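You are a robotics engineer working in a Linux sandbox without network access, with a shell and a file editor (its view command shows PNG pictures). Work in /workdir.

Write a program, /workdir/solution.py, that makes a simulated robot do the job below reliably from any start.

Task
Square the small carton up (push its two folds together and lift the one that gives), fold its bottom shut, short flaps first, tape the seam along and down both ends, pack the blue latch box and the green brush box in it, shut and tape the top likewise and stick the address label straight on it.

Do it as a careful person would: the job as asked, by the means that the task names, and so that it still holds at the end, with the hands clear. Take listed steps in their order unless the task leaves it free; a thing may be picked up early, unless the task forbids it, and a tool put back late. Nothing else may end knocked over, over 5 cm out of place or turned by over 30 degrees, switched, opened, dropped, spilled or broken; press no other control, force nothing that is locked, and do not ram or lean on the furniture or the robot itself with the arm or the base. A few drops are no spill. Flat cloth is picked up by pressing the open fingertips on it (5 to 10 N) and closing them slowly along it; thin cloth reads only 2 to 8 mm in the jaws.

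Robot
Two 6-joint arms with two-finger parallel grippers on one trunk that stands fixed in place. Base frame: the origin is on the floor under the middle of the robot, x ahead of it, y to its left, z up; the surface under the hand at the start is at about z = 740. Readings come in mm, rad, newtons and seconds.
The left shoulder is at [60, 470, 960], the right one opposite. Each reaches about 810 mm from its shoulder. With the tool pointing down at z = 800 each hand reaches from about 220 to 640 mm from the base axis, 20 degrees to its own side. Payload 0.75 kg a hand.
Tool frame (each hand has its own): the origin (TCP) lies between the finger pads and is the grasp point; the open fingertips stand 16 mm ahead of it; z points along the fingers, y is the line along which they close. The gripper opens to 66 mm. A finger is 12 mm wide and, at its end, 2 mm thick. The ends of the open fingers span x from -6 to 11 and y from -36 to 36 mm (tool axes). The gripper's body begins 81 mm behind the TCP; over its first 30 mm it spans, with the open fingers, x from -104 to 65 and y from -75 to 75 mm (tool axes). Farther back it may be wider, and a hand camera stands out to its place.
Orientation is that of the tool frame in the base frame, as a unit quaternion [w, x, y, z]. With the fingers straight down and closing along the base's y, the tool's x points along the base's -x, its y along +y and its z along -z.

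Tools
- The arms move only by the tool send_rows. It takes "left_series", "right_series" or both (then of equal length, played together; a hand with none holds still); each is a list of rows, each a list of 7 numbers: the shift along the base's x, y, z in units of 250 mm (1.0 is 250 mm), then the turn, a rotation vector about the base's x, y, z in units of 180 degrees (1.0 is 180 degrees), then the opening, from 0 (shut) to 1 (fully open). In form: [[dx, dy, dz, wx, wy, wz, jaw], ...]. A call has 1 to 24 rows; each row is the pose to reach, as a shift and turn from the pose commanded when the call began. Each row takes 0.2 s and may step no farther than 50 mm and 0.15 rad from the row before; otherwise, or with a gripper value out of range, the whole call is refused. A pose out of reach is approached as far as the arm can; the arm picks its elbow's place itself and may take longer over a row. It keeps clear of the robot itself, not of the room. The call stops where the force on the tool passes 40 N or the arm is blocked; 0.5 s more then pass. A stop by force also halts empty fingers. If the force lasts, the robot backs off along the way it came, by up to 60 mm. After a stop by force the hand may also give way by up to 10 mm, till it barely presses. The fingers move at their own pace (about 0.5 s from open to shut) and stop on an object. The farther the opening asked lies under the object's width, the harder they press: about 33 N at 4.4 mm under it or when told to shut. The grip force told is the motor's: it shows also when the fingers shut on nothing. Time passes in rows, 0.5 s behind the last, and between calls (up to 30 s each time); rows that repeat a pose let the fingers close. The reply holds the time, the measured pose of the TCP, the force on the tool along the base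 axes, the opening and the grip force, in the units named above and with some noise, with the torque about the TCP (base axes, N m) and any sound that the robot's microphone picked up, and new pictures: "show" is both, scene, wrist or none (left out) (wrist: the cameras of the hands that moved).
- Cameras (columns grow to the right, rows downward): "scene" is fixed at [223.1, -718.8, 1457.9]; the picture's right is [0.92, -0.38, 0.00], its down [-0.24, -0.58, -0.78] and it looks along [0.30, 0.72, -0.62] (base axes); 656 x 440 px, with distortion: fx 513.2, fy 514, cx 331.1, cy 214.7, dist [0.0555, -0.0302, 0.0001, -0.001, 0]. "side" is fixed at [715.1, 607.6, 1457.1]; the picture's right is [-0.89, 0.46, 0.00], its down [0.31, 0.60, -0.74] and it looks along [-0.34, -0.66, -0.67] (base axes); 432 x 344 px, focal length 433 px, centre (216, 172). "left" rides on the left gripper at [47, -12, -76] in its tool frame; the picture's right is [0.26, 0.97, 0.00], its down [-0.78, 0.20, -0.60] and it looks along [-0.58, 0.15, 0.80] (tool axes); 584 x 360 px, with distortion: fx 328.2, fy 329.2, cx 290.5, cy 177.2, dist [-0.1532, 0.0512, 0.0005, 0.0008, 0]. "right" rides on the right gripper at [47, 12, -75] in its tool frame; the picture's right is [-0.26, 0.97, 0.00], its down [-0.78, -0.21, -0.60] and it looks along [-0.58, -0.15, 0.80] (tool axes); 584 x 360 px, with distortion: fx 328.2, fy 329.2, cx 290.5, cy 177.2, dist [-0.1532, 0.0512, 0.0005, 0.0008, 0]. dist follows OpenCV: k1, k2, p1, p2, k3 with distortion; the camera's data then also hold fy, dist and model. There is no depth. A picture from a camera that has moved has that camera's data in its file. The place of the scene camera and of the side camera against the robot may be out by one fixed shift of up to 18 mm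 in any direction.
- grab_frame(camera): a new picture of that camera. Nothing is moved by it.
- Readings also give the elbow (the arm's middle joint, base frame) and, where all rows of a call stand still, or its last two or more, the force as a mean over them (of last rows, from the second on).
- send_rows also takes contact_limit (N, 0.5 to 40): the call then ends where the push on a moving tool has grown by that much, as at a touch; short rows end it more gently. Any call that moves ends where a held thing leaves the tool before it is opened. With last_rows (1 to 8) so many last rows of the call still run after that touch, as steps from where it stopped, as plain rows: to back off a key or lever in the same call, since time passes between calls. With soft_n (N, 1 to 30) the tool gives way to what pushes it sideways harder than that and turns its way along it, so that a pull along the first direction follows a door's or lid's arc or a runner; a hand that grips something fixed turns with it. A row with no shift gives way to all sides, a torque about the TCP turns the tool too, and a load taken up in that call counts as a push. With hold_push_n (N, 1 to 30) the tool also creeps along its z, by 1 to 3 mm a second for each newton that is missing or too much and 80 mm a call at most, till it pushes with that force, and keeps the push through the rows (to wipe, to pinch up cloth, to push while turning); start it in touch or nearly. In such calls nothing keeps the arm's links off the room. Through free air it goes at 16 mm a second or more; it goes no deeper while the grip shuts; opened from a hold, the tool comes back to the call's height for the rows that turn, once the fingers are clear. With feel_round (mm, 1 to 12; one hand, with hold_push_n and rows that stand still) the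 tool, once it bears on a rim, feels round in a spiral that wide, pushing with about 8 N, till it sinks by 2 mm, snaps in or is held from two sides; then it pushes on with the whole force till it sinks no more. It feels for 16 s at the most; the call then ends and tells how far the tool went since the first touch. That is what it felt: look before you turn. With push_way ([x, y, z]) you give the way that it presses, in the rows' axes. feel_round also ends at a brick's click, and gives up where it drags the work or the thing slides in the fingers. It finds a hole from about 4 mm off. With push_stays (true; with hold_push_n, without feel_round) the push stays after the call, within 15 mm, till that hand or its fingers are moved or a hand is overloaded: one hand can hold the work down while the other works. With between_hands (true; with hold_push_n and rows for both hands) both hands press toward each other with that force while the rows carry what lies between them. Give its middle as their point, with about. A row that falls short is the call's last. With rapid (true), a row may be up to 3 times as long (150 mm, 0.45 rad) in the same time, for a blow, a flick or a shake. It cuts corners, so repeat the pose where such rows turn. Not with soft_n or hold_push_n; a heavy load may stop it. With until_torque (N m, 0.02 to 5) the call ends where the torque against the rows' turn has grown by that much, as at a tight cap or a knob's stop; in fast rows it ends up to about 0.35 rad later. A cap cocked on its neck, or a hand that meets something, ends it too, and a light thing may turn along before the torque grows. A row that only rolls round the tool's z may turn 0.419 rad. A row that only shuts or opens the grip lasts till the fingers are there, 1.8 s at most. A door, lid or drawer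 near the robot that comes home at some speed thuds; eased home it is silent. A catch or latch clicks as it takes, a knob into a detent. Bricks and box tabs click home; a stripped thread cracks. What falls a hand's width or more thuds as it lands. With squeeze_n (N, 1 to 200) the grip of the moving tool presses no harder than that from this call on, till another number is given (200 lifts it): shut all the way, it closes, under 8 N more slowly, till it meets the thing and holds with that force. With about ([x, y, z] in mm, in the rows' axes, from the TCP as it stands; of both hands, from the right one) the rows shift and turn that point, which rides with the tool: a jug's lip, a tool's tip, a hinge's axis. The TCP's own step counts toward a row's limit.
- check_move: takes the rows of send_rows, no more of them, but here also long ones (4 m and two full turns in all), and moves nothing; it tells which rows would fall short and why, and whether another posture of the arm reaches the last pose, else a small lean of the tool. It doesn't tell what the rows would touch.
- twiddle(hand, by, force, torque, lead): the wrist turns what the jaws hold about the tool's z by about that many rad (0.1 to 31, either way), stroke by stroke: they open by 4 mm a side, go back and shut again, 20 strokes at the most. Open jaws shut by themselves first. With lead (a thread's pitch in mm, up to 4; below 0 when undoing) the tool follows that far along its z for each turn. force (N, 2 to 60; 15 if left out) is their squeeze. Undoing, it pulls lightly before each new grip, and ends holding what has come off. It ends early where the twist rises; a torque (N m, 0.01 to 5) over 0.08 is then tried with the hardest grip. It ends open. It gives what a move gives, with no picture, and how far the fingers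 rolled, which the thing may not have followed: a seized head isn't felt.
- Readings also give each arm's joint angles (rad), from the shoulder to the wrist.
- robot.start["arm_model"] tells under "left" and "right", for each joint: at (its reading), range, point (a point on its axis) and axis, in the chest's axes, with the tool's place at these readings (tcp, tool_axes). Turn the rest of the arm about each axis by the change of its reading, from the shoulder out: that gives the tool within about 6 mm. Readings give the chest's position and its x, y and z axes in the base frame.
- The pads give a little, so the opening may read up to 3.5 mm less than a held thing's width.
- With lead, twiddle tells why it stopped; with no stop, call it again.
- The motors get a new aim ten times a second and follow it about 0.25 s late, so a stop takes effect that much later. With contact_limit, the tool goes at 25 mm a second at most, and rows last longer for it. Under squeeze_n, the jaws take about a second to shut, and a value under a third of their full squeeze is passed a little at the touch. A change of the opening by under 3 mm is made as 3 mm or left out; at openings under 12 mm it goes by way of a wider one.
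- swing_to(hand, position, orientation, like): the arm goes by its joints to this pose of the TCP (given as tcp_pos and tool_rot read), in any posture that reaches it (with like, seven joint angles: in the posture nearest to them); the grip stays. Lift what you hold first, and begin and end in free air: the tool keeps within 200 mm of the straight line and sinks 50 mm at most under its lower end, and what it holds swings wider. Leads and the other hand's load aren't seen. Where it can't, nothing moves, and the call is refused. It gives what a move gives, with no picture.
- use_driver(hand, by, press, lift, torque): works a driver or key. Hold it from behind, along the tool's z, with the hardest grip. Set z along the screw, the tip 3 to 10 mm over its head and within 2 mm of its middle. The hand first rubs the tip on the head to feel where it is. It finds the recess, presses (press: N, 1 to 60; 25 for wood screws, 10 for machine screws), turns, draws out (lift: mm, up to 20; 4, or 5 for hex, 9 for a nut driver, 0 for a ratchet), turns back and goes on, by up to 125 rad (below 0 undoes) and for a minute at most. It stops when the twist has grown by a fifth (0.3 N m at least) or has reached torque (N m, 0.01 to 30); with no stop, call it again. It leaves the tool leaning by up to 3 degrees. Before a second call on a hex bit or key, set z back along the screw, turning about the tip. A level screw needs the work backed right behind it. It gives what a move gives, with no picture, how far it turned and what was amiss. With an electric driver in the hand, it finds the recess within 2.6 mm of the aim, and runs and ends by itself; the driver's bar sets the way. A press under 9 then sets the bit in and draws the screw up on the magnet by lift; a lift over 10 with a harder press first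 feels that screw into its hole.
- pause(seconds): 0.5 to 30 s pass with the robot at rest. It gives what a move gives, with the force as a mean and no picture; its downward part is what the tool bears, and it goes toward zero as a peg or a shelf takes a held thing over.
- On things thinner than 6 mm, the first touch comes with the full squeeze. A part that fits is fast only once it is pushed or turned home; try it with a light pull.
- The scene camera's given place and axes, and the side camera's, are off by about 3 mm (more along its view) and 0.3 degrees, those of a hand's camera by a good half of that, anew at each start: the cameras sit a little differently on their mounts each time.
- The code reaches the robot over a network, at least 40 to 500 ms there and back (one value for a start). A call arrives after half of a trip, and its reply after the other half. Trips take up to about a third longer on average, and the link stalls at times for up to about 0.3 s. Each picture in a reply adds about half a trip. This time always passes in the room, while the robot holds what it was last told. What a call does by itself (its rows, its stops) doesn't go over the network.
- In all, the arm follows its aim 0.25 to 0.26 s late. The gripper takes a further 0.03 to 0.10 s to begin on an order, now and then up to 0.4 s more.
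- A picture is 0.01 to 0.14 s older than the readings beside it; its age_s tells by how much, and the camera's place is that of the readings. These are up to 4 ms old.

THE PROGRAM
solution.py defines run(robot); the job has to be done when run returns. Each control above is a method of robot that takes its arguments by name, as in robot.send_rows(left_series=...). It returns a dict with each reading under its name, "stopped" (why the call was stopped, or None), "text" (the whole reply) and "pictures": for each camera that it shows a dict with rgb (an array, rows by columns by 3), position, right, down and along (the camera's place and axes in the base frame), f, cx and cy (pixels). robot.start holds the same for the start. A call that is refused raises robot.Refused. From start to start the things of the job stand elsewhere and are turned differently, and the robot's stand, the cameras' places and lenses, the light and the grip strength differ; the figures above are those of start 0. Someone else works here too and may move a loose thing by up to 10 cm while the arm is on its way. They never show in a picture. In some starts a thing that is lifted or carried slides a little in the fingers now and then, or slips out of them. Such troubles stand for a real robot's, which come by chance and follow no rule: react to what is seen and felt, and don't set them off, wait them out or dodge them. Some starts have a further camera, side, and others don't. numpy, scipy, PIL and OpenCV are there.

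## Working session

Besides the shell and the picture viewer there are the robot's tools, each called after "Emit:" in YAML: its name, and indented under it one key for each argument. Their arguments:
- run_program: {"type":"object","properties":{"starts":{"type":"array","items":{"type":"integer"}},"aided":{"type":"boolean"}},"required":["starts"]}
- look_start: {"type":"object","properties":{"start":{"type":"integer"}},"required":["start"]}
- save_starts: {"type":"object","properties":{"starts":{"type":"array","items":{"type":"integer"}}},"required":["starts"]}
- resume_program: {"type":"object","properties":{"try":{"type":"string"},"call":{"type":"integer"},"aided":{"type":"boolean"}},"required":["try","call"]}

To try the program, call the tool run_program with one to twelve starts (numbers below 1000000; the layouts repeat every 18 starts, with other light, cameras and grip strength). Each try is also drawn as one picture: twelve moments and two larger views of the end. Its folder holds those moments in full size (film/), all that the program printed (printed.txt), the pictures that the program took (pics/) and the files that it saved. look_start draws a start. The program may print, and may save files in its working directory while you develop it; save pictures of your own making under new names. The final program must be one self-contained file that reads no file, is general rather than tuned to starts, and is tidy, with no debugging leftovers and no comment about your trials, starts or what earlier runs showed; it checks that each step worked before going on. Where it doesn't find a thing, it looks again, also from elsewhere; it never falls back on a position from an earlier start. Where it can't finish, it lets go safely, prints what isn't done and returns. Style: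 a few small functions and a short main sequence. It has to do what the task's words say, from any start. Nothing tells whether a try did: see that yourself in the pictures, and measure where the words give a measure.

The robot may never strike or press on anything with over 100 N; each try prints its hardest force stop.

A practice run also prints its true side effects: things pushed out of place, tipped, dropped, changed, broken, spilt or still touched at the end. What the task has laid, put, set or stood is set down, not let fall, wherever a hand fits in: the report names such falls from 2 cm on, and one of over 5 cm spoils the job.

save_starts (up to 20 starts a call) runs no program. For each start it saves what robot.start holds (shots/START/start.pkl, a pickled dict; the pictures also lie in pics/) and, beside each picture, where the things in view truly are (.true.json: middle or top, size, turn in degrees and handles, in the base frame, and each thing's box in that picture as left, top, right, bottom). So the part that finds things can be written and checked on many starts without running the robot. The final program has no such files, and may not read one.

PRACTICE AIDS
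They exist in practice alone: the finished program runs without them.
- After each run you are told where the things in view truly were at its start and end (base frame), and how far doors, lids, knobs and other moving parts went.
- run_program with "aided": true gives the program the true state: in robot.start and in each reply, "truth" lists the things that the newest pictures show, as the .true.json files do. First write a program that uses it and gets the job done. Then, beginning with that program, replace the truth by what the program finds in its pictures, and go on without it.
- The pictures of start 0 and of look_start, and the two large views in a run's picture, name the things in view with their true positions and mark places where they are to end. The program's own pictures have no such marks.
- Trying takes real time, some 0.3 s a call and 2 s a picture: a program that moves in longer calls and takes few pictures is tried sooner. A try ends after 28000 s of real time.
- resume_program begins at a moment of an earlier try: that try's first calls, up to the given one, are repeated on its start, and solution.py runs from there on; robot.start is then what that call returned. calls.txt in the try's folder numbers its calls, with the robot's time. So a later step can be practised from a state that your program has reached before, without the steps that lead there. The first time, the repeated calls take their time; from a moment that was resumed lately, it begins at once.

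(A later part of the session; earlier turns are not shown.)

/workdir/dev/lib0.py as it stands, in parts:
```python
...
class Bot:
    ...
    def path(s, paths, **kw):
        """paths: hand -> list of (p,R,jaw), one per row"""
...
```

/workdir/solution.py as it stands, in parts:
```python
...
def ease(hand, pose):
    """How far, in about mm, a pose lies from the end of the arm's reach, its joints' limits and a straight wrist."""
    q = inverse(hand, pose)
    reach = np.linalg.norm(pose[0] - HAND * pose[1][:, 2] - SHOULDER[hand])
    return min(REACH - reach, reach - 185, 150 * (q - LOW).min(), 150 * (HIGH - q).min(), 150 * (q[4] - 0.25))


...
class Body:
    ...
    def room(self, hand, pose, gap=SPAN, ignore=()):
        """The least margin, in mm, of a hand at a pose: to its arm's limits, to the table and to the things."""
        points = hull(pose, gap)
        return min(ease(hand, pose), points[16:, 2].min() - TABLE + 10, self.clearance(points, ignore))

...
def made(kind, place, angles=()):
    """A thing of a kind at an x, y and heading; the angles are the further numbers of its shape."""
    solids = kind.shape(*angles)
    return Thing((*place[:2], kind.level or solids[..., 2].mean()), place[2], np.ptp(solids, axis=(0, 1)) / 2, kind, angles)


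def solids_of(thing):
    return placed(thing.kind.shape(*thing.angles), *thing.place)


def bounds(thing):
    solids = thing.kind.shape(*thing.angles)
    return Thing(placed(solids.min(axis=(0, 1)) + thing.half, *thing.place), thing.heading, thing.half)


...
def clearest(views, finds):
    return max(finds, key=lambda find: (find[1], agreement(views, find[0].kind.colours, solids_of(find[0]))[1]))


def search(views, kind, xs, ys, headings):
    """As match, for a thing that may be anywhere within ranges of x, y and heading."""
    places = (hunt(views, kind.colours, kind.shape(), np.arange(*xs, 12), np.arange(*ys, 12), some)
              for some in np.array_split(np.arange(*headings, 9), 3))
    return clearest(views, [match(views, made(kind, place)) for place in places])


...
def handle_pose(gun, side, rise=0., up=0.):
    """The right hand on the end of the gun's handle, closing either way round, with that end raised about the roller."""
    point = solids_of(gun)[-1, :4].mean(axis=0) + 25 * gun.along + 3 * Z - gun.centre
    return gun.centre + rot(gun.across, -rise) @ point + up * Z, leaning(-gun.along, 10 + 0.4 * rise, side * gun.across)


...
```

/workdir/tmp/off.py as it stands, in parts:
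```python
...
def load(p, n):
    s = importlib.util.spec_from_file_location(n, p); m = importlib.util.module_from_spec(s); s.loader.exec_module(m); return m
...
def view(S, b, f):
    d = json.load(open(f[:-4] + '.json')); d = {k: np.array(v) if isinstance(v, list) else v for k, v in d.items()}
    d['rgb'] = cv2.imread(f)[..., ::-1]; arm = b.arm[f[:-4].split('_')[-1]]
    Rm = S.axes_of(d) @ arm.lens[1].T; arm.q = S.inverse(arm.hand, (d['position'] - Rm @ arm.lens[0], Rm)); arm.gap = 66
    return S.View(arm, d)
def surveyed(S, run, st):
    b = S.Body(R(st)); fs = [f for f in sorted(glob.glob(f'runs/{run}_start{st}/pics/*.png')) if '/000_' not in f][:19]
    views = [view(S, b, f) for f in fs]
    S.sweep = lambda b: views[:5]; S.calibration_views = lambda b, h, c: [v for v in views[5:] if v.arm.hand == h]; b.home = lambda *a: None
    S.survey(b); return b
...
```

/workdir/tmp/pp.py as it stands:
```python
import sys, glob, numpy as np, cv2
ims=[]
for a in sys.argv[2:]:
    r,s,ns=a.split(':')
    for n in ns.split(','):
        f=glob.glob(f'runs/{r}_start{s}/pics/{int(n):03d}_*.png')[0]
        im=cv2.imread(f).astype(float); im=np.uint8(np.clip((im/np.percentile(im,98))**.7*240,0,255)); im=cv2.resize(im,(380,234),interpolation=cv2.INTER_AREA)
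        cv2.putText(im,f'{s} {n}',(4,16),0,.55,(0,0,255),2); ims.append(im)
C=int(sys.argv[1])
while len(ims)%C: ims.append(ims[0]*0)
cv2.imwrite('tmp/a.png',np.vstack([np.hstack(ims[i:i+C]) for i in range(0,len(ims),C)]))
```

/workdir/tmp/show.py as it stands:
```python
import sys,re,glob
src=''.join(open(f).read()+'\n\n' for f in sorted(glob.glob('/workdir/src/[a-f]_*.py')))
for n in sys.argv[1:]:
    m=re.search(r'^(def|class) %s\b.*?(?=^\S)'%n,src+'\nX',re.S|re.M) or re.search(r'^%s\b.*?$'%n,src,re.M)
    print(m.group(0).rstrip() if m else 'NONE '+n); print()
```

```bash
cd /workdir; ls runs/075_start230 runs/075_start230/film; ls runs/075_start230/pics | grep png | tail -32 | tr '\n' ' '; echo; ls runs/075_start243/pics | grep png | tail -32| tr '\n' ' '; cat src/d_plan.py | head -150
```

```text
runs/075_start230:
calls.txt
film
film.png
pics
printed.txt
solution.py

runs/075_start230/film:
00_0s.png
01_29s.png
02_67s.png
03_100s.png
04_136s.png
05_219s.png
06_277s.png
07_392s.png
08_486s.png
09_605s.png
10_839s.png
11_890s.png
209_right.png 239_left.png 240_right.png 252_left.png 253_right.png 260_right.png 273_left.png 295_left.png 296_right.png 298_left.png 301_right.png 303_right.png 305_right.png 308_right.png 310_right.png 312_right.png 323_left.png 324_right.png 327_right.png 329_right.png 331_right.png 333_right.png 336_right.png 338_right.png 348_left.png 349_right.png 352_right.png 354_right.png 357_right.png 359_right.png 361_right.png 363_right.png 
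199_left.png 200_right.png 231_left.png 232_right.png 245_left.png 246_right.png 254_right.png 278_left.png 279_right.png 282_right.png 284_right.png 286_right.png 289_right.png 291_right.png 293_right.png 304_left.png 305_right.png 308_right.png 310_right.png 312_right.png 314_right.png 317_right.png 319_right.png 321_right.png 331_left.png 332_right.png 336_right.png 338_right.png 340_right.png 342_right.png 344_right.png 347_right.png # ---------------------------------------------------------------- the hands' poses at the work
# A standing carton points its length to the left hand's end; the left hand also has the side that lies across.

FOLD_FINGER, TOP_FINGER = vec(2.5, -33, TIP), vec(2.5, 33, TIP)
TOP = HINGE[0] + BOARD                                   # the shut flaps' face, from the carton's middle
GRIP = vec(-195, 31, -8), rot(Y, -53) @ frame(-Z, -Y)    # the hand on the hanging tape gun, in the gun's axes
GUN_MASS, GUN_WEIGHT = vec(-115, 48, 0), 4.5
GUN_HULL = np.array([(*(centre + radius * flat(a)[:2]), side) for side in (-29, 29) for a in range(0, 360, 45)
                     for centre, radius in (((-104, 59), 57), ((-5, 5), 22), ((-283, 33), 14))])
RISEN = 15                                               # from this angle on, the lying carton no longer counts as flat
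SPLAY = 69                                               # how far the long flaps are bent outward
LEAN = 12                                                # of the hand that packs a box
LID_GAP = 14                                             # of the fingers that slide a box
SEATS = {BLUE: 35, GREEN: -35}                           # across the carton; the short flaps swing past the boxes' ends


def stop_pose(carton, out=0., up=0.):
    """The left fingertips on the table, against the flat carton's left fold."""
    return tip(carton.at(-LONG / 2 - 2 - out, 0, up - BOARD), tilt(carton.heading, 40, -90))


def fold_pose(carton, angle, out=0., up=0., lean=15):
    """A right finger in the groove of the fold that rises."""
    c, s, _ = flat(angle)
    return tip(carton.at(LONG / 2 + WIDE * c + out, 0, WIDE * s + up), tilt(carton.heading + 180, lean, 90), FOLD_FINGER)


def bend_pose(carton, angle, along, up=0.):
    """The other finger on the wall that has become the top, with the first one lifted out of the groove."""
    return tip(carton.at(along, 0, WIDE * flat(angle)[1] + BOARD + up), tilt(carton.heading + 180, -3, 90), TOP_FINGER)


def pinch_pose(carton, out=0., pitch=0.):
    """The right hand on the upper bottom flap of the lying carton; pitched, it keeps its body off the plinth."""
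    c, s, _ = flat(carton.angles[0])
    return carton.at(WIDE * c, 58 + out, WIDE * s + BOARD / 2 + pitch), rot(-carton.along, pitch) @ frame(-carton.across, -Z)


def hang_pose(carton, up=0.):
    """The same grip on the standing carton."""
    return carton.at(0, -(WIDE + BOARD) / 2, 58 + up), frame(-Z, carton.across)


def carry_pose(carton, up=0.):
    return tip(carton.at(0, -(WIDE + BOARD) / 2, HINGE[0] + 30 + up), frame(-Z, -carton.across))


def splay_pose(carton, hand, bend, up=0.):
    """Pinching a long flap that is bent outward."""
    s = SIDE[hand]
    pose = tip(carton.at(35 * s, s * (WIDE + BOARD) / 2, HINGE[0] + 44 + up), leaning(s * carton.along, 22, carton.across))
    return swung(pose, carton.at(0, s * WIDE / 2, HINGE[0]), rot(s * carton.along, bend))


def hold_pose(carton, up=0., skew=0.):
    """The left hand on its short flap, whose wall may stand askew."""
    pose = tip(carton.at(LONG / 2 + 3, 0, HINGE[1] + 42 + up), leaning(carton.along, 5 + up / 5, -carton.along))
    return swung(pose, carton.at(LONG / 2), rot(Z, skew))


def crease_pose(carton, hand, inside, up, gap=SPAN):
    """Astride an end wall, the inner fingertip so far inside it and over the short flap's hinge."""
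    out = SIDE[hand] * carton.along
    return tip(carton.at(SIDE[hand] * (LONG / 2 - inside), 0, HINGE[1] + up), leaning(out, 8, -out), vec(2.5, gap / 2, TIP))


def push_pose(carton, hand, bend, radius=55.):
    """Shut fingertips on the outside of a long flap."""
    s = SIDE[hand]
    point = carton.at(0, s * WIDE / 2, HINGE[0]) + rot(-s * carton.along, bend) @ (radius * Z + 5 * s * carton.across)
    return tip(point, tilt(carton.heading + 45 + 90 * s, 45, 180))


def roof_pose(carton, up=0.):
    """The left hand astride the seam, holding both long flaps down."""
    return tip(carton.at(10, 0, TOP + up), tilt(carton.heading + 180, 40, 180))


def side_pose(carton, up=0., out=0.):
    """The left hand holding the carton down beside the seam."""
    return tip(carton.at(10, 60 + out, TOP + up), tilt(carton.heading + 120, 42))


def rest_pose(gun, up=0., ahead=0.):
    """The right hand on the handle of the lying tape gun."""
    return gun.at(ahead - 190, -31, up + 2), leaning(-gun.along, 10, gun.across)


def handle_pose(gun, side, rise=0., up=0.):
    """The right hand on the end of the gun's handle, closing either way round, with that end raised about the roller."""
    point = solids_of(gun)[-1, :4].mean(axis=0) + 25 * gun.along + 3 * Z - gun.centre
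    return gun.centre + rot(gun.across, -rise) @ point + up * Z, leaning(-gun.along, 10 + 0.4 * rise, side * gun.across)


def dangle_pose(gun, side):
    """The same grip, with the gun hanging straight down."""
    return vec(*handle_pose(gun, side, 50)[0][:2], TABLE + 315), frame(-Z, side * gun.across)


def flex(torque, squeeze):
    """How far the gun turns in the fingers under a torque about its axle."""
    return 0.16 * torque / max(squeeze, 15)


def prying(pitch, along, down, grip=GRIP):
    """The torque about the axle with which the gun, pushed along and down, pries the fingers apart."""
    axes = rz(-math.radians(pitch))
    return (np.cross(axes @ grip[0], (along, down, 0)) + np.cross(axes @ (GUN_MASS - grip[0]), GUN_WEIGHT * Y))[2]


def tape_pose(carton, along, up, pitch, lead=0., grip=GRIP):
    """The gun's roller in line with the seam and its handle at a pitch, with the hand turned on by a lead.
    As the gun comes down it is turned a little toward the side where the hand backs it."""
    axes = np.column_stack([-carton.along, Z, -carton.across]) @ rz(-math.radians(pitch))
    backing = rot(Y, 2.5 * max(0, flat(pitch)[0]))
    return carton.at(along, 0, TOP + up) + axes @ grip[0], axes @ backing @ rot(Z, lead) @ grip[1]


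def wall_margins(b, carton, pitch, grip=GRIP):
    """Of the hand and the gun at the foot of the right-hand wall; stretched right out, the arm cannot bear the gun."""
    p, R = tape_pose(carton, -150, -58, pitch, 0, grip)
    yield ease('right', (p, R)) - 15
    yield b.room('right', (p, R), 22, LOOSE + (GUN.name,))
    yield b.clearance(p + (GUN_HULL - grip[0]) @ grip[1] @ R.T, LOOSE + (GUN.name,))


def end_of(carton, hand, skew):
    """The carton turned about the middle of the wall at a hand's end, as far as that wall stands askew."""
    end = SIDE[hand] * LONG / 2
    return Thing(carton.at(end) - end * flat(carton.heading + skew), carton.heading + skew)


def clamp_pose(carton, hand, level, roll, lean, out=0., yaw=0.):
    """Open jaws astride one of two opposite upright edges, rolled about the diagonal between them."""
    s, bisector = SIDE[hand], unit(carton.along + carton.across)
    corner = carton.at(LONG / 2 + BOARD, WIDE / 2 + BOARD) - carton.centre
    middle = vec(*carton.centre[:2], level)
    pose = tip(middle + s * (corner + (out - 33) * bisector), leaning(s * bisector, 90 - lean, s * np.cross(Z, bisector)))
    return swung(pose, middle, rot(Z, yaw) @ rot(corner, -roll))


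def box_pose(box, lean=LEAN, up=0., cant=0.):
    """The left hand on a box, its body leaned along the box; cant tips both across, about the box's lower edge."""
    pose = tip(box.at(0, 0, 18 - box.half[2]), leaning(box.along, lean, box.across))
    return moved(swung(pose, box.at(0, np.sign(cant) * box.half[1], -box.half[2]), rot(box.along, cant)), up * Z)


def hover_pose(box, lean):
    """Drawn back from a box so that the camera has all of it in view."""
    p, R = box_pose(box, lean)
```

Emit:
save_starts:
  starts: [230,243]

```text
shots/230: start.pkl, pics/000_scene.true.json, pics/000_right.true.json, pics/000_left.true.json, pics/000_side.true.json
shots/243: start.pkl, pics/000_scene.true.json, pics/000_right.true.json, pics/000_left.true.json, pics/000_side.true.json
```

```bash
cd /workdir; python3 tmp/pp.py 4 075:230:298,301,303,305,308,310,312,338 075:243:282,284,286,289,291,293,319,321; cp tmp/a.png tmp/b.png; sed -n 1,445p src/a_motion.py | grep -n "def \|^class " | head -80
```

```text
28:class Failed(Exception):
32:class Lost(Failed):
36:def check(holds, trouble):
43:def vec(*v):
47:def unit(v):
51:def flat(heading):
55:def bearing(v):
59:def nearest(heading, wanted, period=180):
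64:def turn(w):
68:def rot(axis, degrees):
72:def rotvec(R):
76:def ry(a):
80:def rz(a):
84:def frame(z, y):
91:def tilt(heading, lean, roll=0):
96:def tip(point, R, local=TIP * Z):
101:def moved(pose, by):
105:def swung(pose, point, R):
109:def leaning(toward, lean, y):
115:def blend(a, b, t):
119:def steps(a, b, mm, rad):
124:def grid(*ranges):
128:class Thing:
131:    def __init__(self, centre, heading, half=(0, 0, 0), kind=None, angles=()):
137:    def to(self, place):
141:    def at(self, along, across=0., up=0.):
144:    def local(self, points):
147:    def block(self, centre, half):
150:    def points(self, n=2):
153:    def distance(self, points):
163:def hull(pose, gap):
172:def forward(hand, q):
180:def inverse(hand, pose, near=None, reach=REACH):
197:def ease(hand, pose):
204:def droop(hand, q):
210:def give(hand, q, force, local):
218:def paced(stops, pace):
223:def axes_of(picture):
227:class Arm:
230:    def __init__(self, hand, start):
239:    def read(self, reply):
246:    def drop(self):
251:    def settle(self):
257:    def pose(self):
261:    def goal(self):
265:    def miss(self):
268:    def where(self, local=TIP * Z):
272:    def commands(self, joints, push):
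284:class Body:
287:    def __init__(self, robot):
293:    def take(self, reply):
299:    def wait(self, seconds):
302:    def grip(self, hand, jaw, **squeeze):
308:    def take_up(self, hand, name):
314:    def lose(self, arm):
322:    def release(self, hand, jaw):
326:    def send(self, joints, jaws, push):
354:    def play(self, joints, jaws=None, push=None):
368:    def move(self, ways, speed=30, jaws=None, push=None):
379:    def shift(self, by, speed=20, jaws=None, push=None):
382:    def clearance(self, points, ignore=()):
385:    def room(self, hand, pose, gap=SPAN, ignore=()):
390:    def route(self, hand, pose):
392:        def points(q):
396:        def lifted(q, level):
400:        def margin(path):
411:    def settle_strays(self, hands):
418:    def travel(self, goals, jaws=None):
432:    def trim(self, *hands):
444:    def home(self, *hands):
```

View /workdir/tmp/b.png

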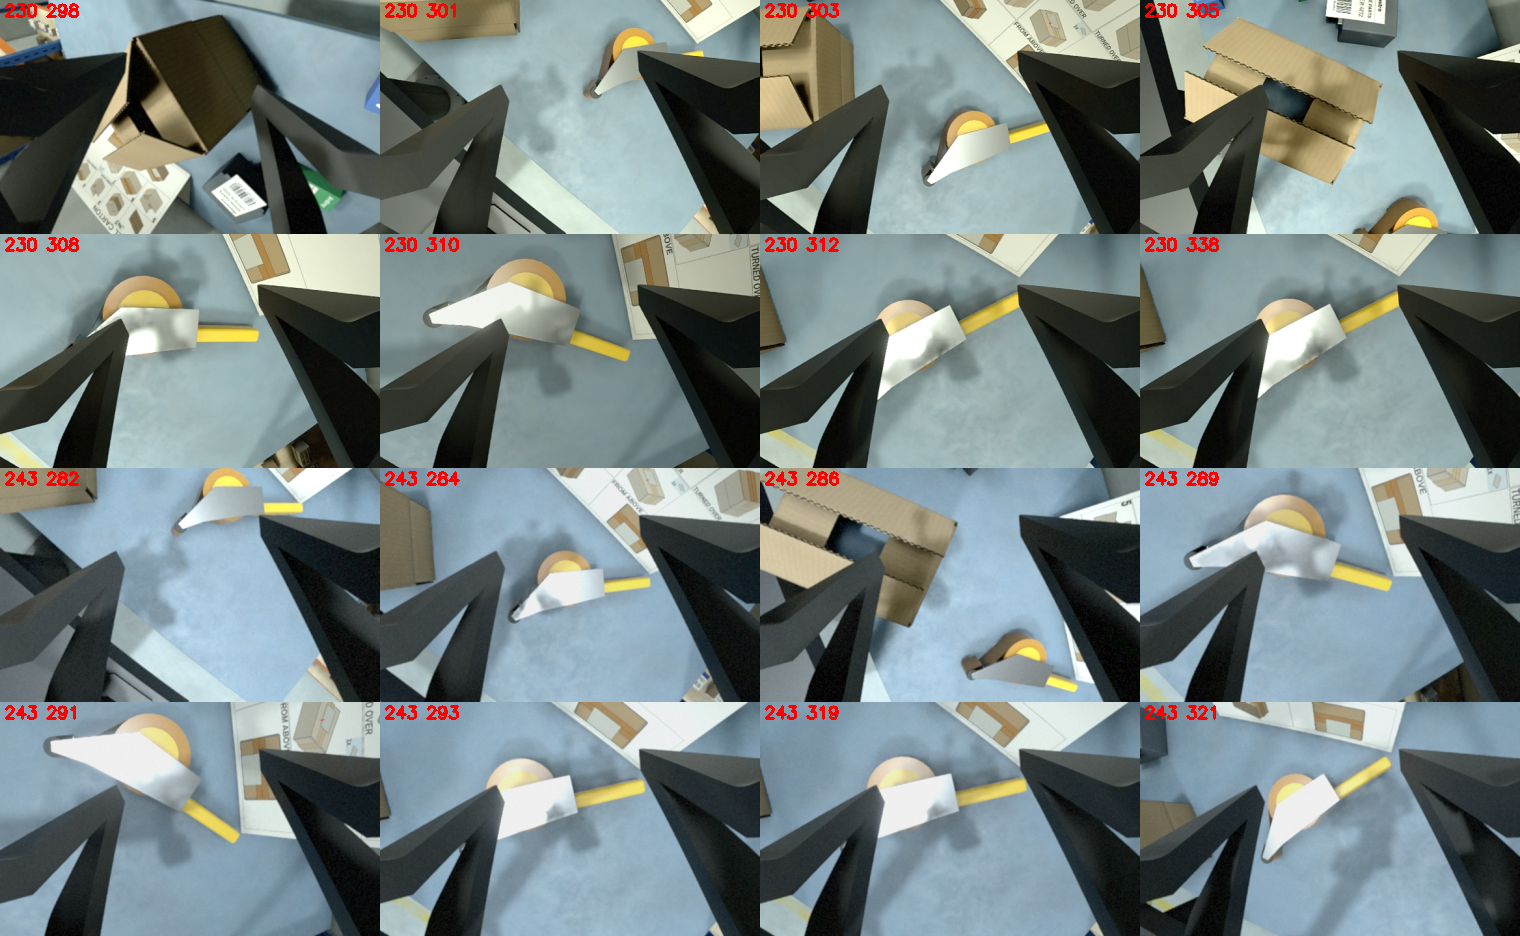

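View /workdir/runs/075_start230/film/11_890s.png

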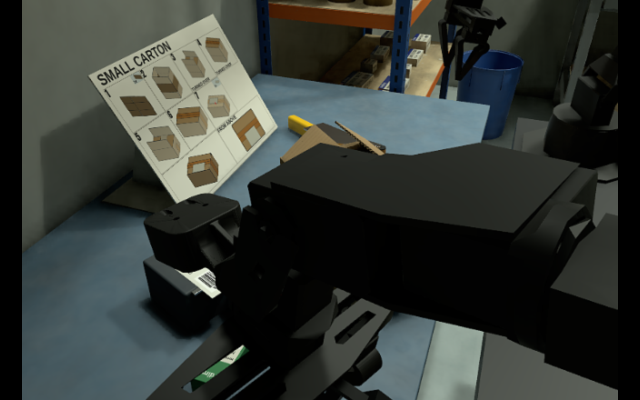

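```bash
cd /workdir; grep -n "GUN\b\|OVERTURNED\|ON_ROLL" src/b_sight.py src/c_look.py | head -30; python3 tmp/show.py gun_shape solids_of made note locate approach; sed -n 160,222p src/a_motion.py; sed -n 284,445p src/a_motion.py
```

```text
src/b_sight.py:104:GUN = Kind('tape gun', 'yellow orange tan/table', tape_gun, TABLE + 29, 340, outline=280, like=['leaflet', CARTON])
src/b_sight.py:105:OVERTURNED = GUN._replace(shape=lambda: toppled(180, -3))
src/b_sight.py:106:ON_ROLL, ON_ROLLER = GUN._replace(shape=lambda: toppled(-90, 21)), GUN._replace(shape=lambda: toppled(90, 0))
src/b_sight.py:107:HELD_GUN = 'yellow orange tan/table grey white'
src/c_look.py:89:    near, turns = np.arange(-150, 151, 10), np.arange(-1, 1, 1 / 12) * (45 if kind.name == CARTON else 180 if kind.name == GUN.name else 90)
src/c_look.py:126:    limit = solids_of(b.fallen[GUN.name])[..., 1].min() - 70
src/c_look.py:127:    middle, views = np.clip(b.found[GUN.name].centre, (430, limit + 250, TABLE), (560, -50, TABLE)), []
src/c_look.py:131:        shown, (x, y, _) = apart(b, views, GUN), middle
src/c_look.py:133:                                  for kind in (GUN, OVERTURNED, ON_ROLL, ON_ROLLER)])
src/c_look.py:199:    for kind, *ranges in ((LABEL, (350, 740), (-180, 400), (-60, 61)), (GUN, (420, 880), (-880, -340), (-40, 61)),
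src/c_look.py:202:        note(b, thing if seen else locate(b, ['right' if kind is GUN else 'left'], thing))
NONE gun_shape

def solids_of(thing):
    return placed(thing.kind.shape(*thing.angles), *thing.place)

def made(kind, place, angles=()):
    """A thing of a kind at an x, y and heading; the angles are the further numbers of its shape."""
    solids = kind.shape(*angles)
    return Thing((*place[:2], kind.level or solids[..., 2].mean()), place[2], np.ptp(solids, axis=(0, 1)) / 2, kind, angles)

def note(b, thing):
    """Enters a thing as found, and among the obstacles."""
    b.found[thing.kind.name] = thing
    if thing.kind is LEAFLET:
        b.things.update({f'leaflet {i}': thing.block((0, -11 * i, 22 + 44 * i), (210, 97 - 11 * i, 22)) for i in range(6)})
    elif thing.kind is LABEL:
        b.things.update(label=bounds(thing), feeder=thing.block((26, 0, -38), (60, 61, 38)))
    else:
        b.things[thing.kind.name] = bounds(thing)
    return thing

def locate(b, hands, guess):
    """Looks for a thing near a guess, from elsewhere too if need be."""
    target = vec(*bounds(note(b, guess)).centre[:2], guess.centre[2])
    for farther, lean, side in ((0, 0, 0), (80, 15, 40), (140, 15, -40)):
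        views = look(b, hands, target, guess.kind.distance + farther, lean + 30 * (len(hands) - 1), side)
        thing, seen = recognise(apart(b, views, guess.kind), guess) if views else (guess, False)
        if seen:
            return note(b, thing)
    raise Failed(f'the {guess.kind.name} is not to be seen as it should be')

def approach(b, hand, thing, hover, jaw=1, ready=lambda b, thing: thing):
    """Gets a thing ready, brings a hand over it and makes sure that it still lies there; if not, the hand follows."""
    for within in (6, 9, 12, 15):
        thing = ready(b, thing)
        b.travel({hand: hover(thing)}, {hand: jaw})
        b.trim(hand)
        views = apart(b, [snap(b, hand)], thing.kind)
        shown, seen = match(views, thing)
        if seen and np.abs(shown.place - thing.place).max() < within:
            return note(b, shown)
        if not seen and agreement(views, thing.kind.colours, solids_of(thing))[0] > 0.9:
            return thing
        shown, seen = recognise(views, thing)
        b.shift({hand: 60 * Z})
        thing = locate(b, [hand], shown if seen else thing)
    raise Failed(f'the {thing.kind.name} does not stay where it is seen')

                  grid((40, 65), (-32, 0, 32), (-66, -105)), grid((-32, 32), (-32, 32), (-150, -190, -230))])


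def hull(pose, gap):
    """Points on the outside of a hand."""
    fingers = [(x, side * (gap / 2 + 2 + 26 * t), TIP - 97 * t)
               for t in (0, .2, .4, .7) for x in (-6 - 19 * t, 11 + 19 * t) for side in (1, -1)]
    return pose[0] + np.vstack([fingers, BODY]) @ pose[1].T


# ---------------------------------------------------------------- the arms

def forward(hand, q):
    s = -SIDE[hand]
    waist = rz(s * q[0])
    fore = waist @ ry(q[1] + q[2])
    R = fore @ rz(s * q[3]) @ ry(q[4]) @ rz(s * q[5])
    return SHOULDER[hand] + waist @ ry(q[1]) @ vec(CRANK, 0, UPPER) + FORE * fore[:, 2] + HAND * R[:, 2], R


def inverse(hand, pose, near=None, reach=REACH):
    """Joint angles for a pose, nearest to near or else in the usual posture; the wrist stays within a reach of the shoulder."""
    (p, R), s = pose, -SIDE[hand]
    w = p - HAND * R[:, 2] - SHOULDER[hand]
    upper, crank = math.hypot(UPPER, CRANK), math.atan2(CRANK, UPPER)
    d = np.clip(np.linalg.norm(w), 100, reach)
    bend = math.acos((d * d - upper ** 2 - FORE ** 2) / (2 * upper * FORE))
    lift = math.atan2(math.hypot(w[0], w[1]), w[2]) - math.atan2(FORE * math.sin(bend), upper + FORE * math.cos(bend))
    q = [s * math.atan2(w[1], w[0]), lift - crank, bend + crank]
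    M = (rz(s * q[0]) @ ry(q[1] + q[2])).T @ R
    options = [vec(*q, s * math.atan2(k * M[1, 2], k * M[0, 2]), k * math.acos(np.clip(M[2, 2], -1, 1)),
                   s * math.atan2(k * M[2, 1], -k * M[2, 0])) for k in (1, -1)]
    if near is None:
        return options[0]
    return min((o + 2 * math.pi * np.round((near - o) / (2 * math.pi)) for o in options), key=lambda o: np.abs(o - near).sum())


def ease(hand, pose):
    """How far, in about mm, a pose lies from the end of the arm's reach, its joints' limits and a straight wrist."""
    q = inverse(hand, pose)
    reach = np.linalg.norm(pose[0] - HAND * pose[1][:, 2] - SHOULDER[hand])
    return min(REACH - reach, reach - 185, 150 * (q - LOW).min(), 150 * (HIGH - q).min(), 150 * (q[4] - 0.25))


def droop(hand, q):
    """How far the arm's weight turns its joints from where they are told to be."""
    p, R = forward(hand, q)
    return np.radians([0, 0.0027 * math.hypot(*(p - 100 * R[:, 2] - SHOULDER[hand])[:2]), 0.22, 0, 0, 0])


def give(hand, q, force, local):
    """How far the joints must be told past their angles for a point of the tool to exert a force."""
    if not force.any():
        return np.zeros(6)
    places = [p + R @ local for p, R in (forward(hand, q + d) for d in np.vstack([np.zeros(6), 1e-5 * np.eye(6)]))]
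    return GIVE * ((np.array(places[1:]) - places[0]) @ force) / 1e-5


def paced(stops, pace):
    """Joint angles from the first stop through the others, in steps no longer than the pace."""
    return np.vstack([np.linspace(a, b, max(2, math.ceil(np.abs(b - a).max() / pace) + 1))[1:] for a, b in zip(stops, stops[1:])])


class Body:
    """Both arms, moved by true poses among the things on the table."""

    def __init__(self, robot):
        self.robot, self.heard = robot, ''
        self.arm = {h: Arm(h, robot.start) for h in HANDS}
        self.left, self.right = self.arm['left'], self.arm['right']
        self.things, self.found, self.fallen = {'plinth': PLINTH}, {}, {}

    def take(self, reply):
        self.heard += reply['text'].partition('heard')[2].partition('\n')[0]
        for arm in self.arm.values():
            arm.read(reply)
        return reply['stopped']

    def wait(self, seconds):
        self.take(self.robot.pause(seconds=seconds))

    def grip(self, hand, jaw, **squeeze):
        self.arm[hand].jaw = jaw
        if self.take(self.robot.send_rows(**{hand + '_series': [[0] * 6 + [jaw]] * 4}, **squeeze)):
            self.arm[hand].settle()
        return self.arm[hand].gap

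    def take_up(self, hand, name):
        """A thing passes from among the obstacles into a hand."""
        arm = self.arm[hand]
        arm.holds, arm.origin = name, arm.goal
        arm.load = (self.things.pop(name).points(3) - arm.origin[0]) @ arm.origin[1]

    def lose(self, arm):
        """Notes where a thing that has slipped out belongs, and where to look for it."""
        name, thing = arm.holds, self.found[arm.holds]
        self.fallen.setdefault(name, thing)
        self.found[name] = thing.to((*arm.where(arm.point)[:2], thing.heading))
        arm.drop()
        raise Lost(f'the {name} has slipped out of the {arm.hand} hand')

    def release(self, hand, jaw):
        self.arm[hand].drop()
        self.grip(hand, jaw)

    def send(self, joints, jaws, push):
        """Runs the arms through lists of joint angles, one a row. False if the robot stopped them."""
        arms = [self.arm[h] for h in joints]
        poses = {a: [a.told] + a.commands(joints[a.hand], push[a.hand]) for a in arms}
        rows = {a: [] for a in arms}
        for i in range(1, len(poses[arms[0]])):
            n = max(steps(p[i - 1], p[i], 48, 0.145) for p in poses.values())
            for a in arms:
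                rows[a] += [blend(poses[a][i - 1], poses[a][i], k / n) for k in range(1, n + 1)]
        count = len(rows[arms[0]])
        opening = {a: np.interp(range(count), [-1, count - 4], [a.jaw, jaws[a.hand]]) for a in arms}
        for chunk in np.array_split(np.arange(count), math.ceil(count / 24)):
            series = {a.hand + '_series': [[*(rows[a][i][0] - a.told[0]) / 250, *rotvec(rows[a][i][1] @ a.told[1].T) / math.pi,
                                            opening[a][i]] for i in chunk] for a in arms}
            stopped = self.take(self.robot.send_rows(**{k: np.array(v).tolist() for k, v in series.items()}))
            for a in arms:
                a.told, a.jaw = rows[a][chunk[-1]], float(opening[a][chunk[-1]])
                if stopped:
                    a.settle()
            for a in arms:
                if a.holds and f'({a.hand} hand): the held thing left' in (stopped or ''):
                    self.lose(a)
            if stopped:
                return False
        for a in arms:
            a.aim = joints[a.hand][-1]
        return True

    def play(self, joints, jaws=None, push=None):
        """As send, but no joint goes too fast, and after a stop the arms go on more slowly."""
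        jaws = {h: self.arm[h].jaw for h in joints} | (jaws or {})
        push = {h: self.arm[h].push for h in joints} | (push or {})
        path = np.hstack([np.array(q) for q in joints.values()])
        for pace in (0.12, 0.04, 0.02):
            here = np.hstack([self.arm[h].aim for h in joints])
            path = paced([here, *path], pace)
            if self.send(dict(zip(joints, np.hsplit(path, len(joints)))), jaws, push):
                return
            here = np.hstack([self.arm[h].aim for h in joints])
            path = path[np.abs(path - here).sum(axis=1).argmin():]
        raise Failed('an arm is blocked')

    def move(self, ways, speed=30, jaws=None, push=None):
        """Takes each hand straight from pose to pose of its list, both in step; speed is in mm a row."""
        ways = {h: [self.arm[h].goal] + (w if isinstance(w, list) else [w]) for h, w in ways.items()}
        joints = {h: [self.arm[h].aim] for h in ways}
        for i in range(1, min(map(len, ways.values()))):
            n = max(steps(w[i - 1], w[i], speed, min(0.12, speed / 120)) for w in ways.values())
            for h, w in ways.items():
                for k in range(1, n + 1):
                    joints[h].append(np.clip(inverse(h, blend(w[i - 1], w[i], k / n), joints[h][-1]), LOW, HIGH))
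        self.play({h: q[1:] for h, q in joints.items()}, jaws, push)

    def shift(self, by, speed=20, jaws=None, push=None):
        self.move({h: moved(self.arm[h].goal, d) for h, d in by.items()}, speed, jaws, push)

    def clearance(self, points, ignore=()):
        return min(thing.distance(points) for name, thing in self.things.items() if name not in ignore)

    def room(self, hand, pose, gap=SPAN, ignore=()):
        """The least margin, in mm, of a hand at a pose: to its arm's limits, to the table and to the things."""
        points = hull(pose, gap)
        return min(ease(hand, pose), points[16:, 2].min() - TABLE + 10, self.clearance(points, ignore))

    def route(self, hand, pose):
        """Joint angles from where the arm is to a pose, going over the things as low as is safe."""
        def points(q):
            p, R = forward(hand, q)
            return np.vstack([hull((p, R), SPAN), p + self.arm[hand].load @ R.T])

        def lifted(q, level):
            higher = moved(forward(hand, q), max(0, level - points(q)[:, 2].min()) * Z)
            return np.clip(inverse(hand, higher, q, REACH - 15), LOW + 0.05, HIGH - 0.05)

        def margin(path):
            return min(min(self.clearance(p), p[:, 2].min() - TABLE) for p in map(points, path))

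        ends, paths = [self.arm[hand].aim, np.clip(inverse(hand, pose), LOW, HIGH)], []
        for level in (0, 850, 900, 950, 1000, 1040, 1080):
            stops = [ends[0], lifted(ends[0], level), lifted(ends[1], level), ends[1]]
            paths.append(paced(stops[:1] + stops, 0.06 if len(self.arm[hand].load) else 0.11))
            if margin(paths[-1]) > min(25, margin(ends) - 2):
                return paths[-1]
        return max(paths, key=margin)

    def settle_strays(self, hands):
        """An arm that has stayed far from its aim goes on from where it is. Gives those arms."""
        strays = [arm for arm in map(self.arm.get, hands) if np.abs(arm.q + arm.offset - arm.aim).max() > 0.12]
        for arm in strays:
            arm.settle()
        return strays

    def travel(self, goals, jaws=None):
        """Takes hands through free air to poses, by their joints."""
        for hand in goals:
            self.arm[hand].sag *= 0.5
        self.settle_strays(goals)
        for _ in range(3):
            paths = {h: self.route(h, pose) for h, pose in goals.items()}
            times = np.linspace(0, 1, max(map(len, paths.values())))[1:]
            joints = {h: np.column_stack([np.interp(times, np.linspace(0, 1, len(p)), q) for q in p.T]) for h, p in paths.items()}
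            self.play(joints, jaws, {h: np.zeros(3) for h in goals})
            if not self.settle_strays(goals):
                return
        raise Failed('an arm does not get where it is sent')

    def trim(self, *hands):
        """In free air: brings the hands onto their goals; what a second attempt leaves is learned as sag."""
        for gain in (0, 0.6, 0.6):
            off = [self.arm[h] for h in hands if np.linalg.norm(self.arm[h].miss) > 2]
            if not off:
                return
            aims = {arm.hand: arm.aim[None] for arm in off}
            for arm in off:
                arm.sag = np.clip(arm.sag + gain * (arm.aim - arm.q - arm.offset), -0.03, 0.03)
                arm.aim = arm.q + arm.offset
            self.play(aims)

    def home(self, *hands):
        self.travel({h: tip(vec(310, 370 * SIDE[h], 1000), tilt(-25 * SIDE[h], 10)) for h in hands}, {h: 1 for h in hands})
```

```bash
cd /workdir; cat > tmp/g1.py <<'E'
import sys; sys.path.insert(0,'tmp')
from off import *
S=load('solution.py','s')
out={}
for st,ns in ((230,(301,303,305,308,310,312)),(243,(282,284,286,289,291,293))):
    b=surveyed(S,'075',st)
    home=b.found['tape gun']
    print(st,'home',home.place,'front',b.front,'edge',b.edge,{k:(np.round(t.centre),np.round(t.heading),np.round(t.half)) for k,t in b.things.items()})
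    vs=[view(S,b,f'runs/075_start{st}/pics/{n}_right.png') for n in ns]
    b.things.pop('carton',None)
    gun,_=S.clearest(vs,[S.search(vs,k,(300,750),(-700,-150),(-180,180)) for k in (S.GUN,S.OVERTURNED)])
    print(gun.kind is S.OVERTURNED, gun.place, S.bounds(gun).centre)
    for side in (1,-1):
        for p in (S.handle_pose(gun,side),S.handle_pose(home,-side)):
            print(side,p[0],S.ease('right',p),b.room('right',p,S.SPAN,['tape gun']))
    print(S.solids_of(S.made(S.OVERTURNED,(0,0,0))))
E
python3 tmp/g1.py
```

```text
230 home [ 668.73 -542.92   21.18] front 248 edge 316 {'plinth': (array([-130.,    0.,  730.]), np.int64(0), array([300., 700., 100.])), 'carton': (array([ 441., -260.,  746.]), np.float64(-63.0), array([185., 127.,   6.])), 'leaflet 0': (array([ 825., -338.,  762.]), np.float64(-90.0), array([210.,  97.,  22.])), 'leaflet 1': (array([ 836., -338.,  806.]), np.float64(-90.0), array([210.,  86.,  22.])), 'leaflet 2': (array([ 847., -338.,  850.]), np.float64(-90.0), array([210.,  75.,  22.])), 'leaflet 3': (array([ 858., -338.,  894.]), np.float64(-90.0), array([210.,  64.,  22.])), 'leaflet 4': (array([ 869., -338.,  938.]), np.float64(-90.0), array([210.,  53.,  22.])), 'leaflet 5': (array([ 880., -338.,  982.]), np.float64(-90.0), array([210.,  42.,  22.])), 'label': (array([573.,  44., 815.]), np.float64(-23.0), array([57., 38.,  0.])), 'feeder': (array([597.,  34., 777.]), np.float64(-23.0), array([60., 61., 38.])), 'tape gun': (array([ 486., -550.,  769.]), np.float64(21.0), array([122.,  53.,  24.])), 'blue box': (array([316.,  25., 760.]), np.float64(104.0), array([48., 25., 20.])), 'green box': (array([441.,  21., 756.]), np.float64(74.0), array([42., 22., 16.]))}
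True [ 441.18 -429.34  146.44] [ 617.56 -475.56  766.74]
1 [ 684.07 -550.89  779.74] -57.793290276322864 -57.793290276322864
1 [ 405.04 -609.68  772.  ] 40.14000264572838 40.14000264572838
-1 [ 684.07 -550.89  779.74] -57.793290276322864 -57.793290276322864
-1 [ 405.04 -609.68  772.  ] 40.14000264572838 40.14000264572838
[[[-155.53  -48.5   793.48]
  [-158.04  -48.5   745.55]
  [-155.53  -69.5   793.48]
  [-158.04  -69.5   745.55]
  [ -49.67  -48.5   787.93]
  [ -52.19  -48.5   740.  ]
  [ -49.67  -69.5   787.93]
  [ -52.19  -69.5   740.  ]]

 [[-155.51  -69.58  793.48]
  [-158.02  -69.58  745.55]
  [-147.49  -88.98  793.06]
  [-150.    -88.98  745.13]
  [ -57.72  -29.02  788.36]
  [ -60.23  -29.02  740.42]
  [ -49.69  -48.42  787.94]
  [ -52.2   -48.42  740.  ]]

 [[-147.44  -89.05  793.06]
  [-149.95  -89.05  745.12]
  [-132.61 -103.9   792.28]
  [-135.12 -103.9   744.35]
  [ -72.59  -14.1   789.14]
  [ -75.1   -14.1   741.2 ]
  [ -57.76  -28.95  788.36]
  [ -60.27  -28.95  740.42]]

 [[-132.54 -103.95  792.28]
  [-135.06 -103.95  744.34]
  [-113.17 -111.98  791.26]
  [-115.68 -111.98  743.33]
  [ -92.03   -6.02  790.15]
  [ -94.55   -6.02  742.22]
  [ -72.66  -14.05  789.14]
  [ -75.17  -14.05  741.2 ]]

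 [[-113.09 -112.    791.26]
  [-115.6  -112.    743.32]
  [ -92.12 -112.    790.16]
  [ -94.63 -112.    742.22]
  [-113.09   -6.    791.26]
  [-115.6    -6.    743.32]
  [ -92.12   -6.    790.16]
  [ -94.63   -6.    742.22]]

 [[ -92.03 -111.98  790.15]
  [ -94.55 -111.98  742.22]
  [ -72.66 -103.95  789.14]
  [ -75.17 -103.95  741.2 ]
  [-132.54  -14.05  792.28]
  [-135.06  -14.05  744.34]
  [-113.17   -6.02  791.26]
  [-115.68   -6.02  743.33]]

 [[ -72.59 -103.9   789.14]
  [ -75.1  -103.9   741.2 ]
  [ -57.76  -89.05  788.36]
  [ -60.27  -89.05  740.42]
  [-147.44  -28.95  793.06]
  [-149.95  -28.95  745.12]
  [-132.61  -14.1   792.28]
  [-135.12  -14.1   744.35]]

 [[ -57.72  -88.98  788.36]
  [ -60.23  -88.98  740.42]
  [ -49.69  -69.58  787.94]
  [ -52.2   -69.58  740.  ]
  [-155.51  -48.42  793.48]
  [-158.02  -48.42  745.55]
  [-147.49  -29.02  793.06]
  [-150.    -29.02  745.13]]

 [[-293.81  -23.    791.72]
  [-295.38  -23.    761.76]
  [-293.81  -43.    791.72]
  [-295.38  -43.    761.76]
  [-170.98  -23.    785.28]
  [-172.55  -23.    755.32]
  [-170.98  -43.    785.28]
  [-172.55  -43.    755.32]]]
243 home [ 638.52 -612.96   -7.2 ] front 248 edge 368 {'plinth': (array([-130.,    0.,  730.]), np.int64(0), array([300., 700., 100.])), 'carton': (array([ 545., -232.,  746.]), np.float64(-91.0), array([185., 127.,   6.])), 'leaflet 0': (array([ 799., -305.,  762.]), np.float64(-91.0), array([210.,  97.,  22.])), 'leaflet 1': (array([ 810., -305.,  806.]), np.float64(-91.0), array([210.,  86.,  22.])), 'leaflet 2': (array([ 821., -305.,  850.]), np.float64(-91.0), array([210.,  75.,  22.])), 'leaflet 3': (array([ 832., -305.,  894.]), np.float64(-91.0), array([210.,  64.,  22.])), 'leaflet 4': (array([ 843., -306.,  938.]), np.float64(-91.0), array([210.,  53.,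  22.])), 'leaflet 5': (array([ 854., -306.,  982.]), np.float64(-91.0), array([210.,  42.,  22.])), 'label': (array([577., 115., 815.]), np.float64(25.0), array([57., 38.,  0.])), 'feeder': (array([601., 126., 777.]), np.float64(25.0), array([60., 61., 38.])), 'tape gun': (array([ 474., -533.,  769.]), np.float64(-7.0), array([122.,  53.,  24.])), 'blue box': (array([340., -35., 760.]), np.float64(184.0), array([48., 25., 20.])), 'green box': (array([429.,  59., 756.]), np.float64(56.0), array([42., 22., 16.]))}
True [ 444.14 -341.11  137.98] [ 611.81 -412.75  766.74]
1 [ 666.53 -497.04  779.74] -31.499823930010507 -31.499823930010507
1 [ 374.79 -546.39  772.  ] 13.148479216730477 13.148479216730477
-1 [ 666.53 -497.04  779.74] -31.499823930010507 -31.499823930010507
-1 [ 374.79 -546.39  772.  ] 13.148479216730477 13.148479216730477
[[[-155.53  -48.5   793.48]
  [-158.04  -48.5   745.55]
  [-155.53  -69.5   793.48]
  [-158.04  -69.5   745.55]
  [ -49.67  -48.5   787.93]
  [ -52.19  -48.5   740.  ]
  [ -49.67  -69.5   787.93]
  [ -52.19  -69.5   740.  ]]

 [[-155.51  -69.58  793.48]
  [-158.02  -69.58  745.55]
  [-147.49  -88.98  793.06]
  [-150.    -88.98  745.13]
  [ -57.72  -29.02  788.36]
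  [ -60.23  -29.02  740.42]
  [ -49.69  -48.42  787.94]
  [ -52.2   -48.42  740.  ]]

 [[-147.44  -89.05  793.06]
  [-149.95  -89.05  745.12]
  [-132.61 -103.9   792.28]
  [-135.12 -103.9   744.35]
  [ -72.59  -14.1   789.14]
  [ -75.1   -14.1   741.2 ]
  [ -57.76  -28.95  788.36]
  [ -60.27  -28.95  740.42]]

 [[-132.54 -103.95  792.28]
  [-135.06 -103.95  744.34]
  [-113.17 -111.98  791.26]
  [-115.68 -111.98  743.33]
  [ -92.03   -6.02  790.15]
  [ -94.55   -6.02  742.22]
  [ -72.66  -14.05  789.14]
  [ -75.17  -14.05  741.2 ]]

 [[-113.09 -112.    791.26]
  [-115.6  -112.    743.32]
  [ -92.12 -112.    790.16]
  [ -94.63 -112.    742.22]
  [-113.09   -6.    791.26]
  [-115.6    -6.    743.32]
  [ -92.12   -6.    790.16]
  [ -94.63   -6.    742.22]]

 [[ -92.03 -111.98  790.15]
  [ -94.55 -111.98  742.22]
  [ -72.66 -103.95  789.14]
  [ -75.17 -103.95  741.2 ]
  [-132.54  -14.05  792.28]
  [-135.06  -14.05  744.34]
  [-113.17   -6.02  791.26]
  [-115.68   -6.02  743.33]]

 [[ -72.59 -103.9   789.14]
  [ -75.1  -103.9   741.2 ]
  [ -57.76  -89.05  788.36]
  [ -60.27  -89.05  740.42]
  [-147.44  -28.95  793.06]
  [-149.95  -28.95  745.12]
  [-132.61  -14.1   792.28]
  [-135.12  -14.1   744.35]]

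 [[ -57.72  -88.98  788.36]
  [ -60.23  -88.98  740.42]
  [ -49.69  -69.58  787.94]
  [ -52.2   -69.58  740.  ]
  [-155.51  -48.42  793.48]
  [-158.02  -48.42  745.55]
  [-147.49  -29.02  793.06]
  [-150.    -29.02  745.13]]

 [[-293.81  -23.    791.72]
  [-295.38  -23.    761.76]
  [-293.81  -43.    791.72]
  [-295.38  -43.    761.76]
  [-170.98  -23.    785.28]
  [-172.55  -23.    755.32]
  [-170.98  -43.    785.28]
  [-172.55  -43.    755.32]]]
```

```bash
cd /workdir; python3 tmp/show.py plan_freeing plan_labelling plan_sliding bounds leaning swung; sed -n 128,160p src/a_motion.py; python3 tmp/tapes.py 075 229,231,232,233,234,235,236,240,241,246 8; cp tmp/a.png tmp/t.png; python3 tmp/lab.py 075 229,231,232,233,234,235,236,240,241,246; cp tmp/a.png tmp/l.png
```

```text
def plan_freeing(b, box):
    """The poses between which the left hand slides a box to a better place, that place, and the hand's room there."""
    def pressing(there, R, back):
        poses = [moved(lid_pose(there, R, up), back) for up in (0, 20, 40, 70)]
        return (min(b.room('left', pose, LID_GAP, own), ease('left', pose) - 4) for pose in poses)

    def behind(spot):
        """Pressed on any farther forward, the box would roll over."""
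        return -11 * flat(bearing(spot.centre - box.centre))

    def margins(spot):
        yield table_margin(b, spot)
        for there in map(box.to, np.linspace(box.place, spot.place, 6)):
            yield 22 + 4 * min(b.clearance(there.points(9), own) - tightest, *pressing(there, R, behind(spot)))
        yield best(ways_round(spot), lambda grip: grip_margins(b, *grip), 20)[1]

    own, away = [box.kind.name], bearing(box.centre - SHOULDER['left'])
    axes = (tilt(away + side, lean) for lean in (0, 12, 24, 36, 45) for side in sorted(range(-180, 180, 20), key=abs))
    R, _ = best(axes, lambda R: pressing(box, R, 11 * flat(away)), 12)
    tightest = min(b.clearance(box.points(9), own), 6)
    spot, room = best(around(box, grid(range(-120, 121, 12), range(-120, 121, 12), [0])), margins, 20)
    return moved(lid_pose(box, R), behind(spot)), moved(lid_pose(spot, R), behind(spot) / 2), spot, room

def plan_labelling(b, carton, hand, pitch):
    """The nearest place for the shut carton that leaves a hand room to peel the label and to stick it on."""
    def margins(there):
        yield there.centre[0] - b.front - 80
        yield b.clearance(footprint(there), [CARTON]) + 5
        yield peeling_room(b, there, pitch) - 15
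        yield ease('right', slide_pose(there, 50))
        yield from (b.room(*pose, [CARTON]) for pose in labelling_poses(there, hand))

    return best(around(carton, grid(range(-90, 91, 10), range(-90, 211, 10), [0])), margins, 10)[0]

def plan_sliding(b, carton, goal):
    """The flat carton's way to a goal: clear of the things, and long enough, for it turns only while it slides."""
    def margins(via):
        way = np.array([carton.place, via.place, goal.place])
        yield np.linalg.norm(np.diff(way[:, :2], axis=0), axis=1).sum() + 10 - 5 * abs(goal.heading - carton.heading)
        for there in map(carton.to, np.vstack(np.linspace(way[:2], way[1:], 5)[1:])):
            yield min(there.at(75)[0] - b.front - 50, b.clearance(there.centre + outline @ there.axes, [CARTON]))

    outline, middle = carton.local(bounds(carton).points(16)), carton.to((carton.place + goal.place) / 2)
    return carton, best(around(middle, grid(range(-60, 61, 12), range(-60, 61, 12), [0])), margins, 10)[0], goal

def bounds(thing):
    solids = thing.kind.shape(*thing.angles)
    return Thing(placed(solids.min(axis=(0, 1)) + thing.half, *thing.place), thing.heading, thing.half)

def leaning(toward, lean, y):
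    """The tool pointing down with its body leaned toward a direction, closing along y."""
    c, s, _ = flat(lean)
    return frame(-c * Z - s * toward, y)

def swung(pose, point, R):
    return point + R @ (pose[0] - point), R @ pose[1]

class Thing:
    """An upright block: its middle, the heading of its length, and half its length, width and height."""

    def __init__(self, centre, heading, half=(0, 0, 0), kind=None, angles=()):
        self.centre, self.heading, self.half, self.kind, self.angles = vec(*centre), heading, vec(*half), kind, vec(*angles)
        self.along, self.across = flat(heading), flat(heading - 90)
        self.axes = np.array([self.along, self.across, Z])
        self.place = vec(*centre[:2], heading)

    def to(self, place):
        """The same thing at another x, y and heading."""
        return Thing((*place[:2], self.centre[2]), place[2], self.half, self.kind, self.angles)

    def at(self, along, across=0., up=0.):
        return self.centre + vec(along, across, up) @ self.axes

    def local(self, points):
        return (points - self.centre) @ self.axes.T

    def block(self, centre, half):
        return Thing(self.at(*centre), self.heading, half)

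    def points(self, n=2):
        return self.centre + grid(*(np.linspace(-h, h, k) for h, k in zip(self.half, (n, n, 2)))) @ self.axes

    def distance(self, points):
        out = np.abs(self.local(points)) - self.half
        return (np.linalg.norm(np.maximum(out, 0), axis=-1) + np.minimum(out.max(axis=-1), 0)).min()


PLINTH = Thing((-130, 0, 730), 0, (300, 700, 100))
BODY = np.vstack([grid((-25, 25), range(-75, 76, 25), (-81, -111)), grid((-104, -78, -52), (-25, 25), (-81, -125)),
                  grid((40, 65), (-32, 0, 32), (-66, -105)), grid((-32, 32), (-32, 32), (-150, -190, -230))])
229 [(321, 323, -0.63, -0.63), (577, 580, -0.57, -0.52)]
231 [(334, 336, -0.65, -0.66), (554, 556, -0.59, -0.72)]
232 [(297, 300, -0.59, -0.69), (521, 523, -0.57, -0.79), (537, 540, -0.57, -0.61), (616, 618, -0.57, -0.79)]
233 [(307, 310, -0.58, -0.64), (523, 525, -0.57, -0.75)]
234 [(321, 323, -0.58, -0.69), (531, 534, -0.54, -0.74)]
235 [(336, 338, -0.57, -0.69), (555, 557, -0.56, -0.69)]
236 [(370, 377, -0.59, -0.89), (455, 462, -0.58, -0.89), (529, 531, -0.59, -0.6), (744, 747, -0.59, -0.59)]
240 [(325, 327, -0.64, -0.65), (540, 542, -0.56, -0.76)]
241 [(330, 332, -0.63, -0.68), (545, 547, -0.62, -0.77)]
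246 [(340, 342, -0.59, -0.67), (560, 562, -0.59, -0.68)]
```

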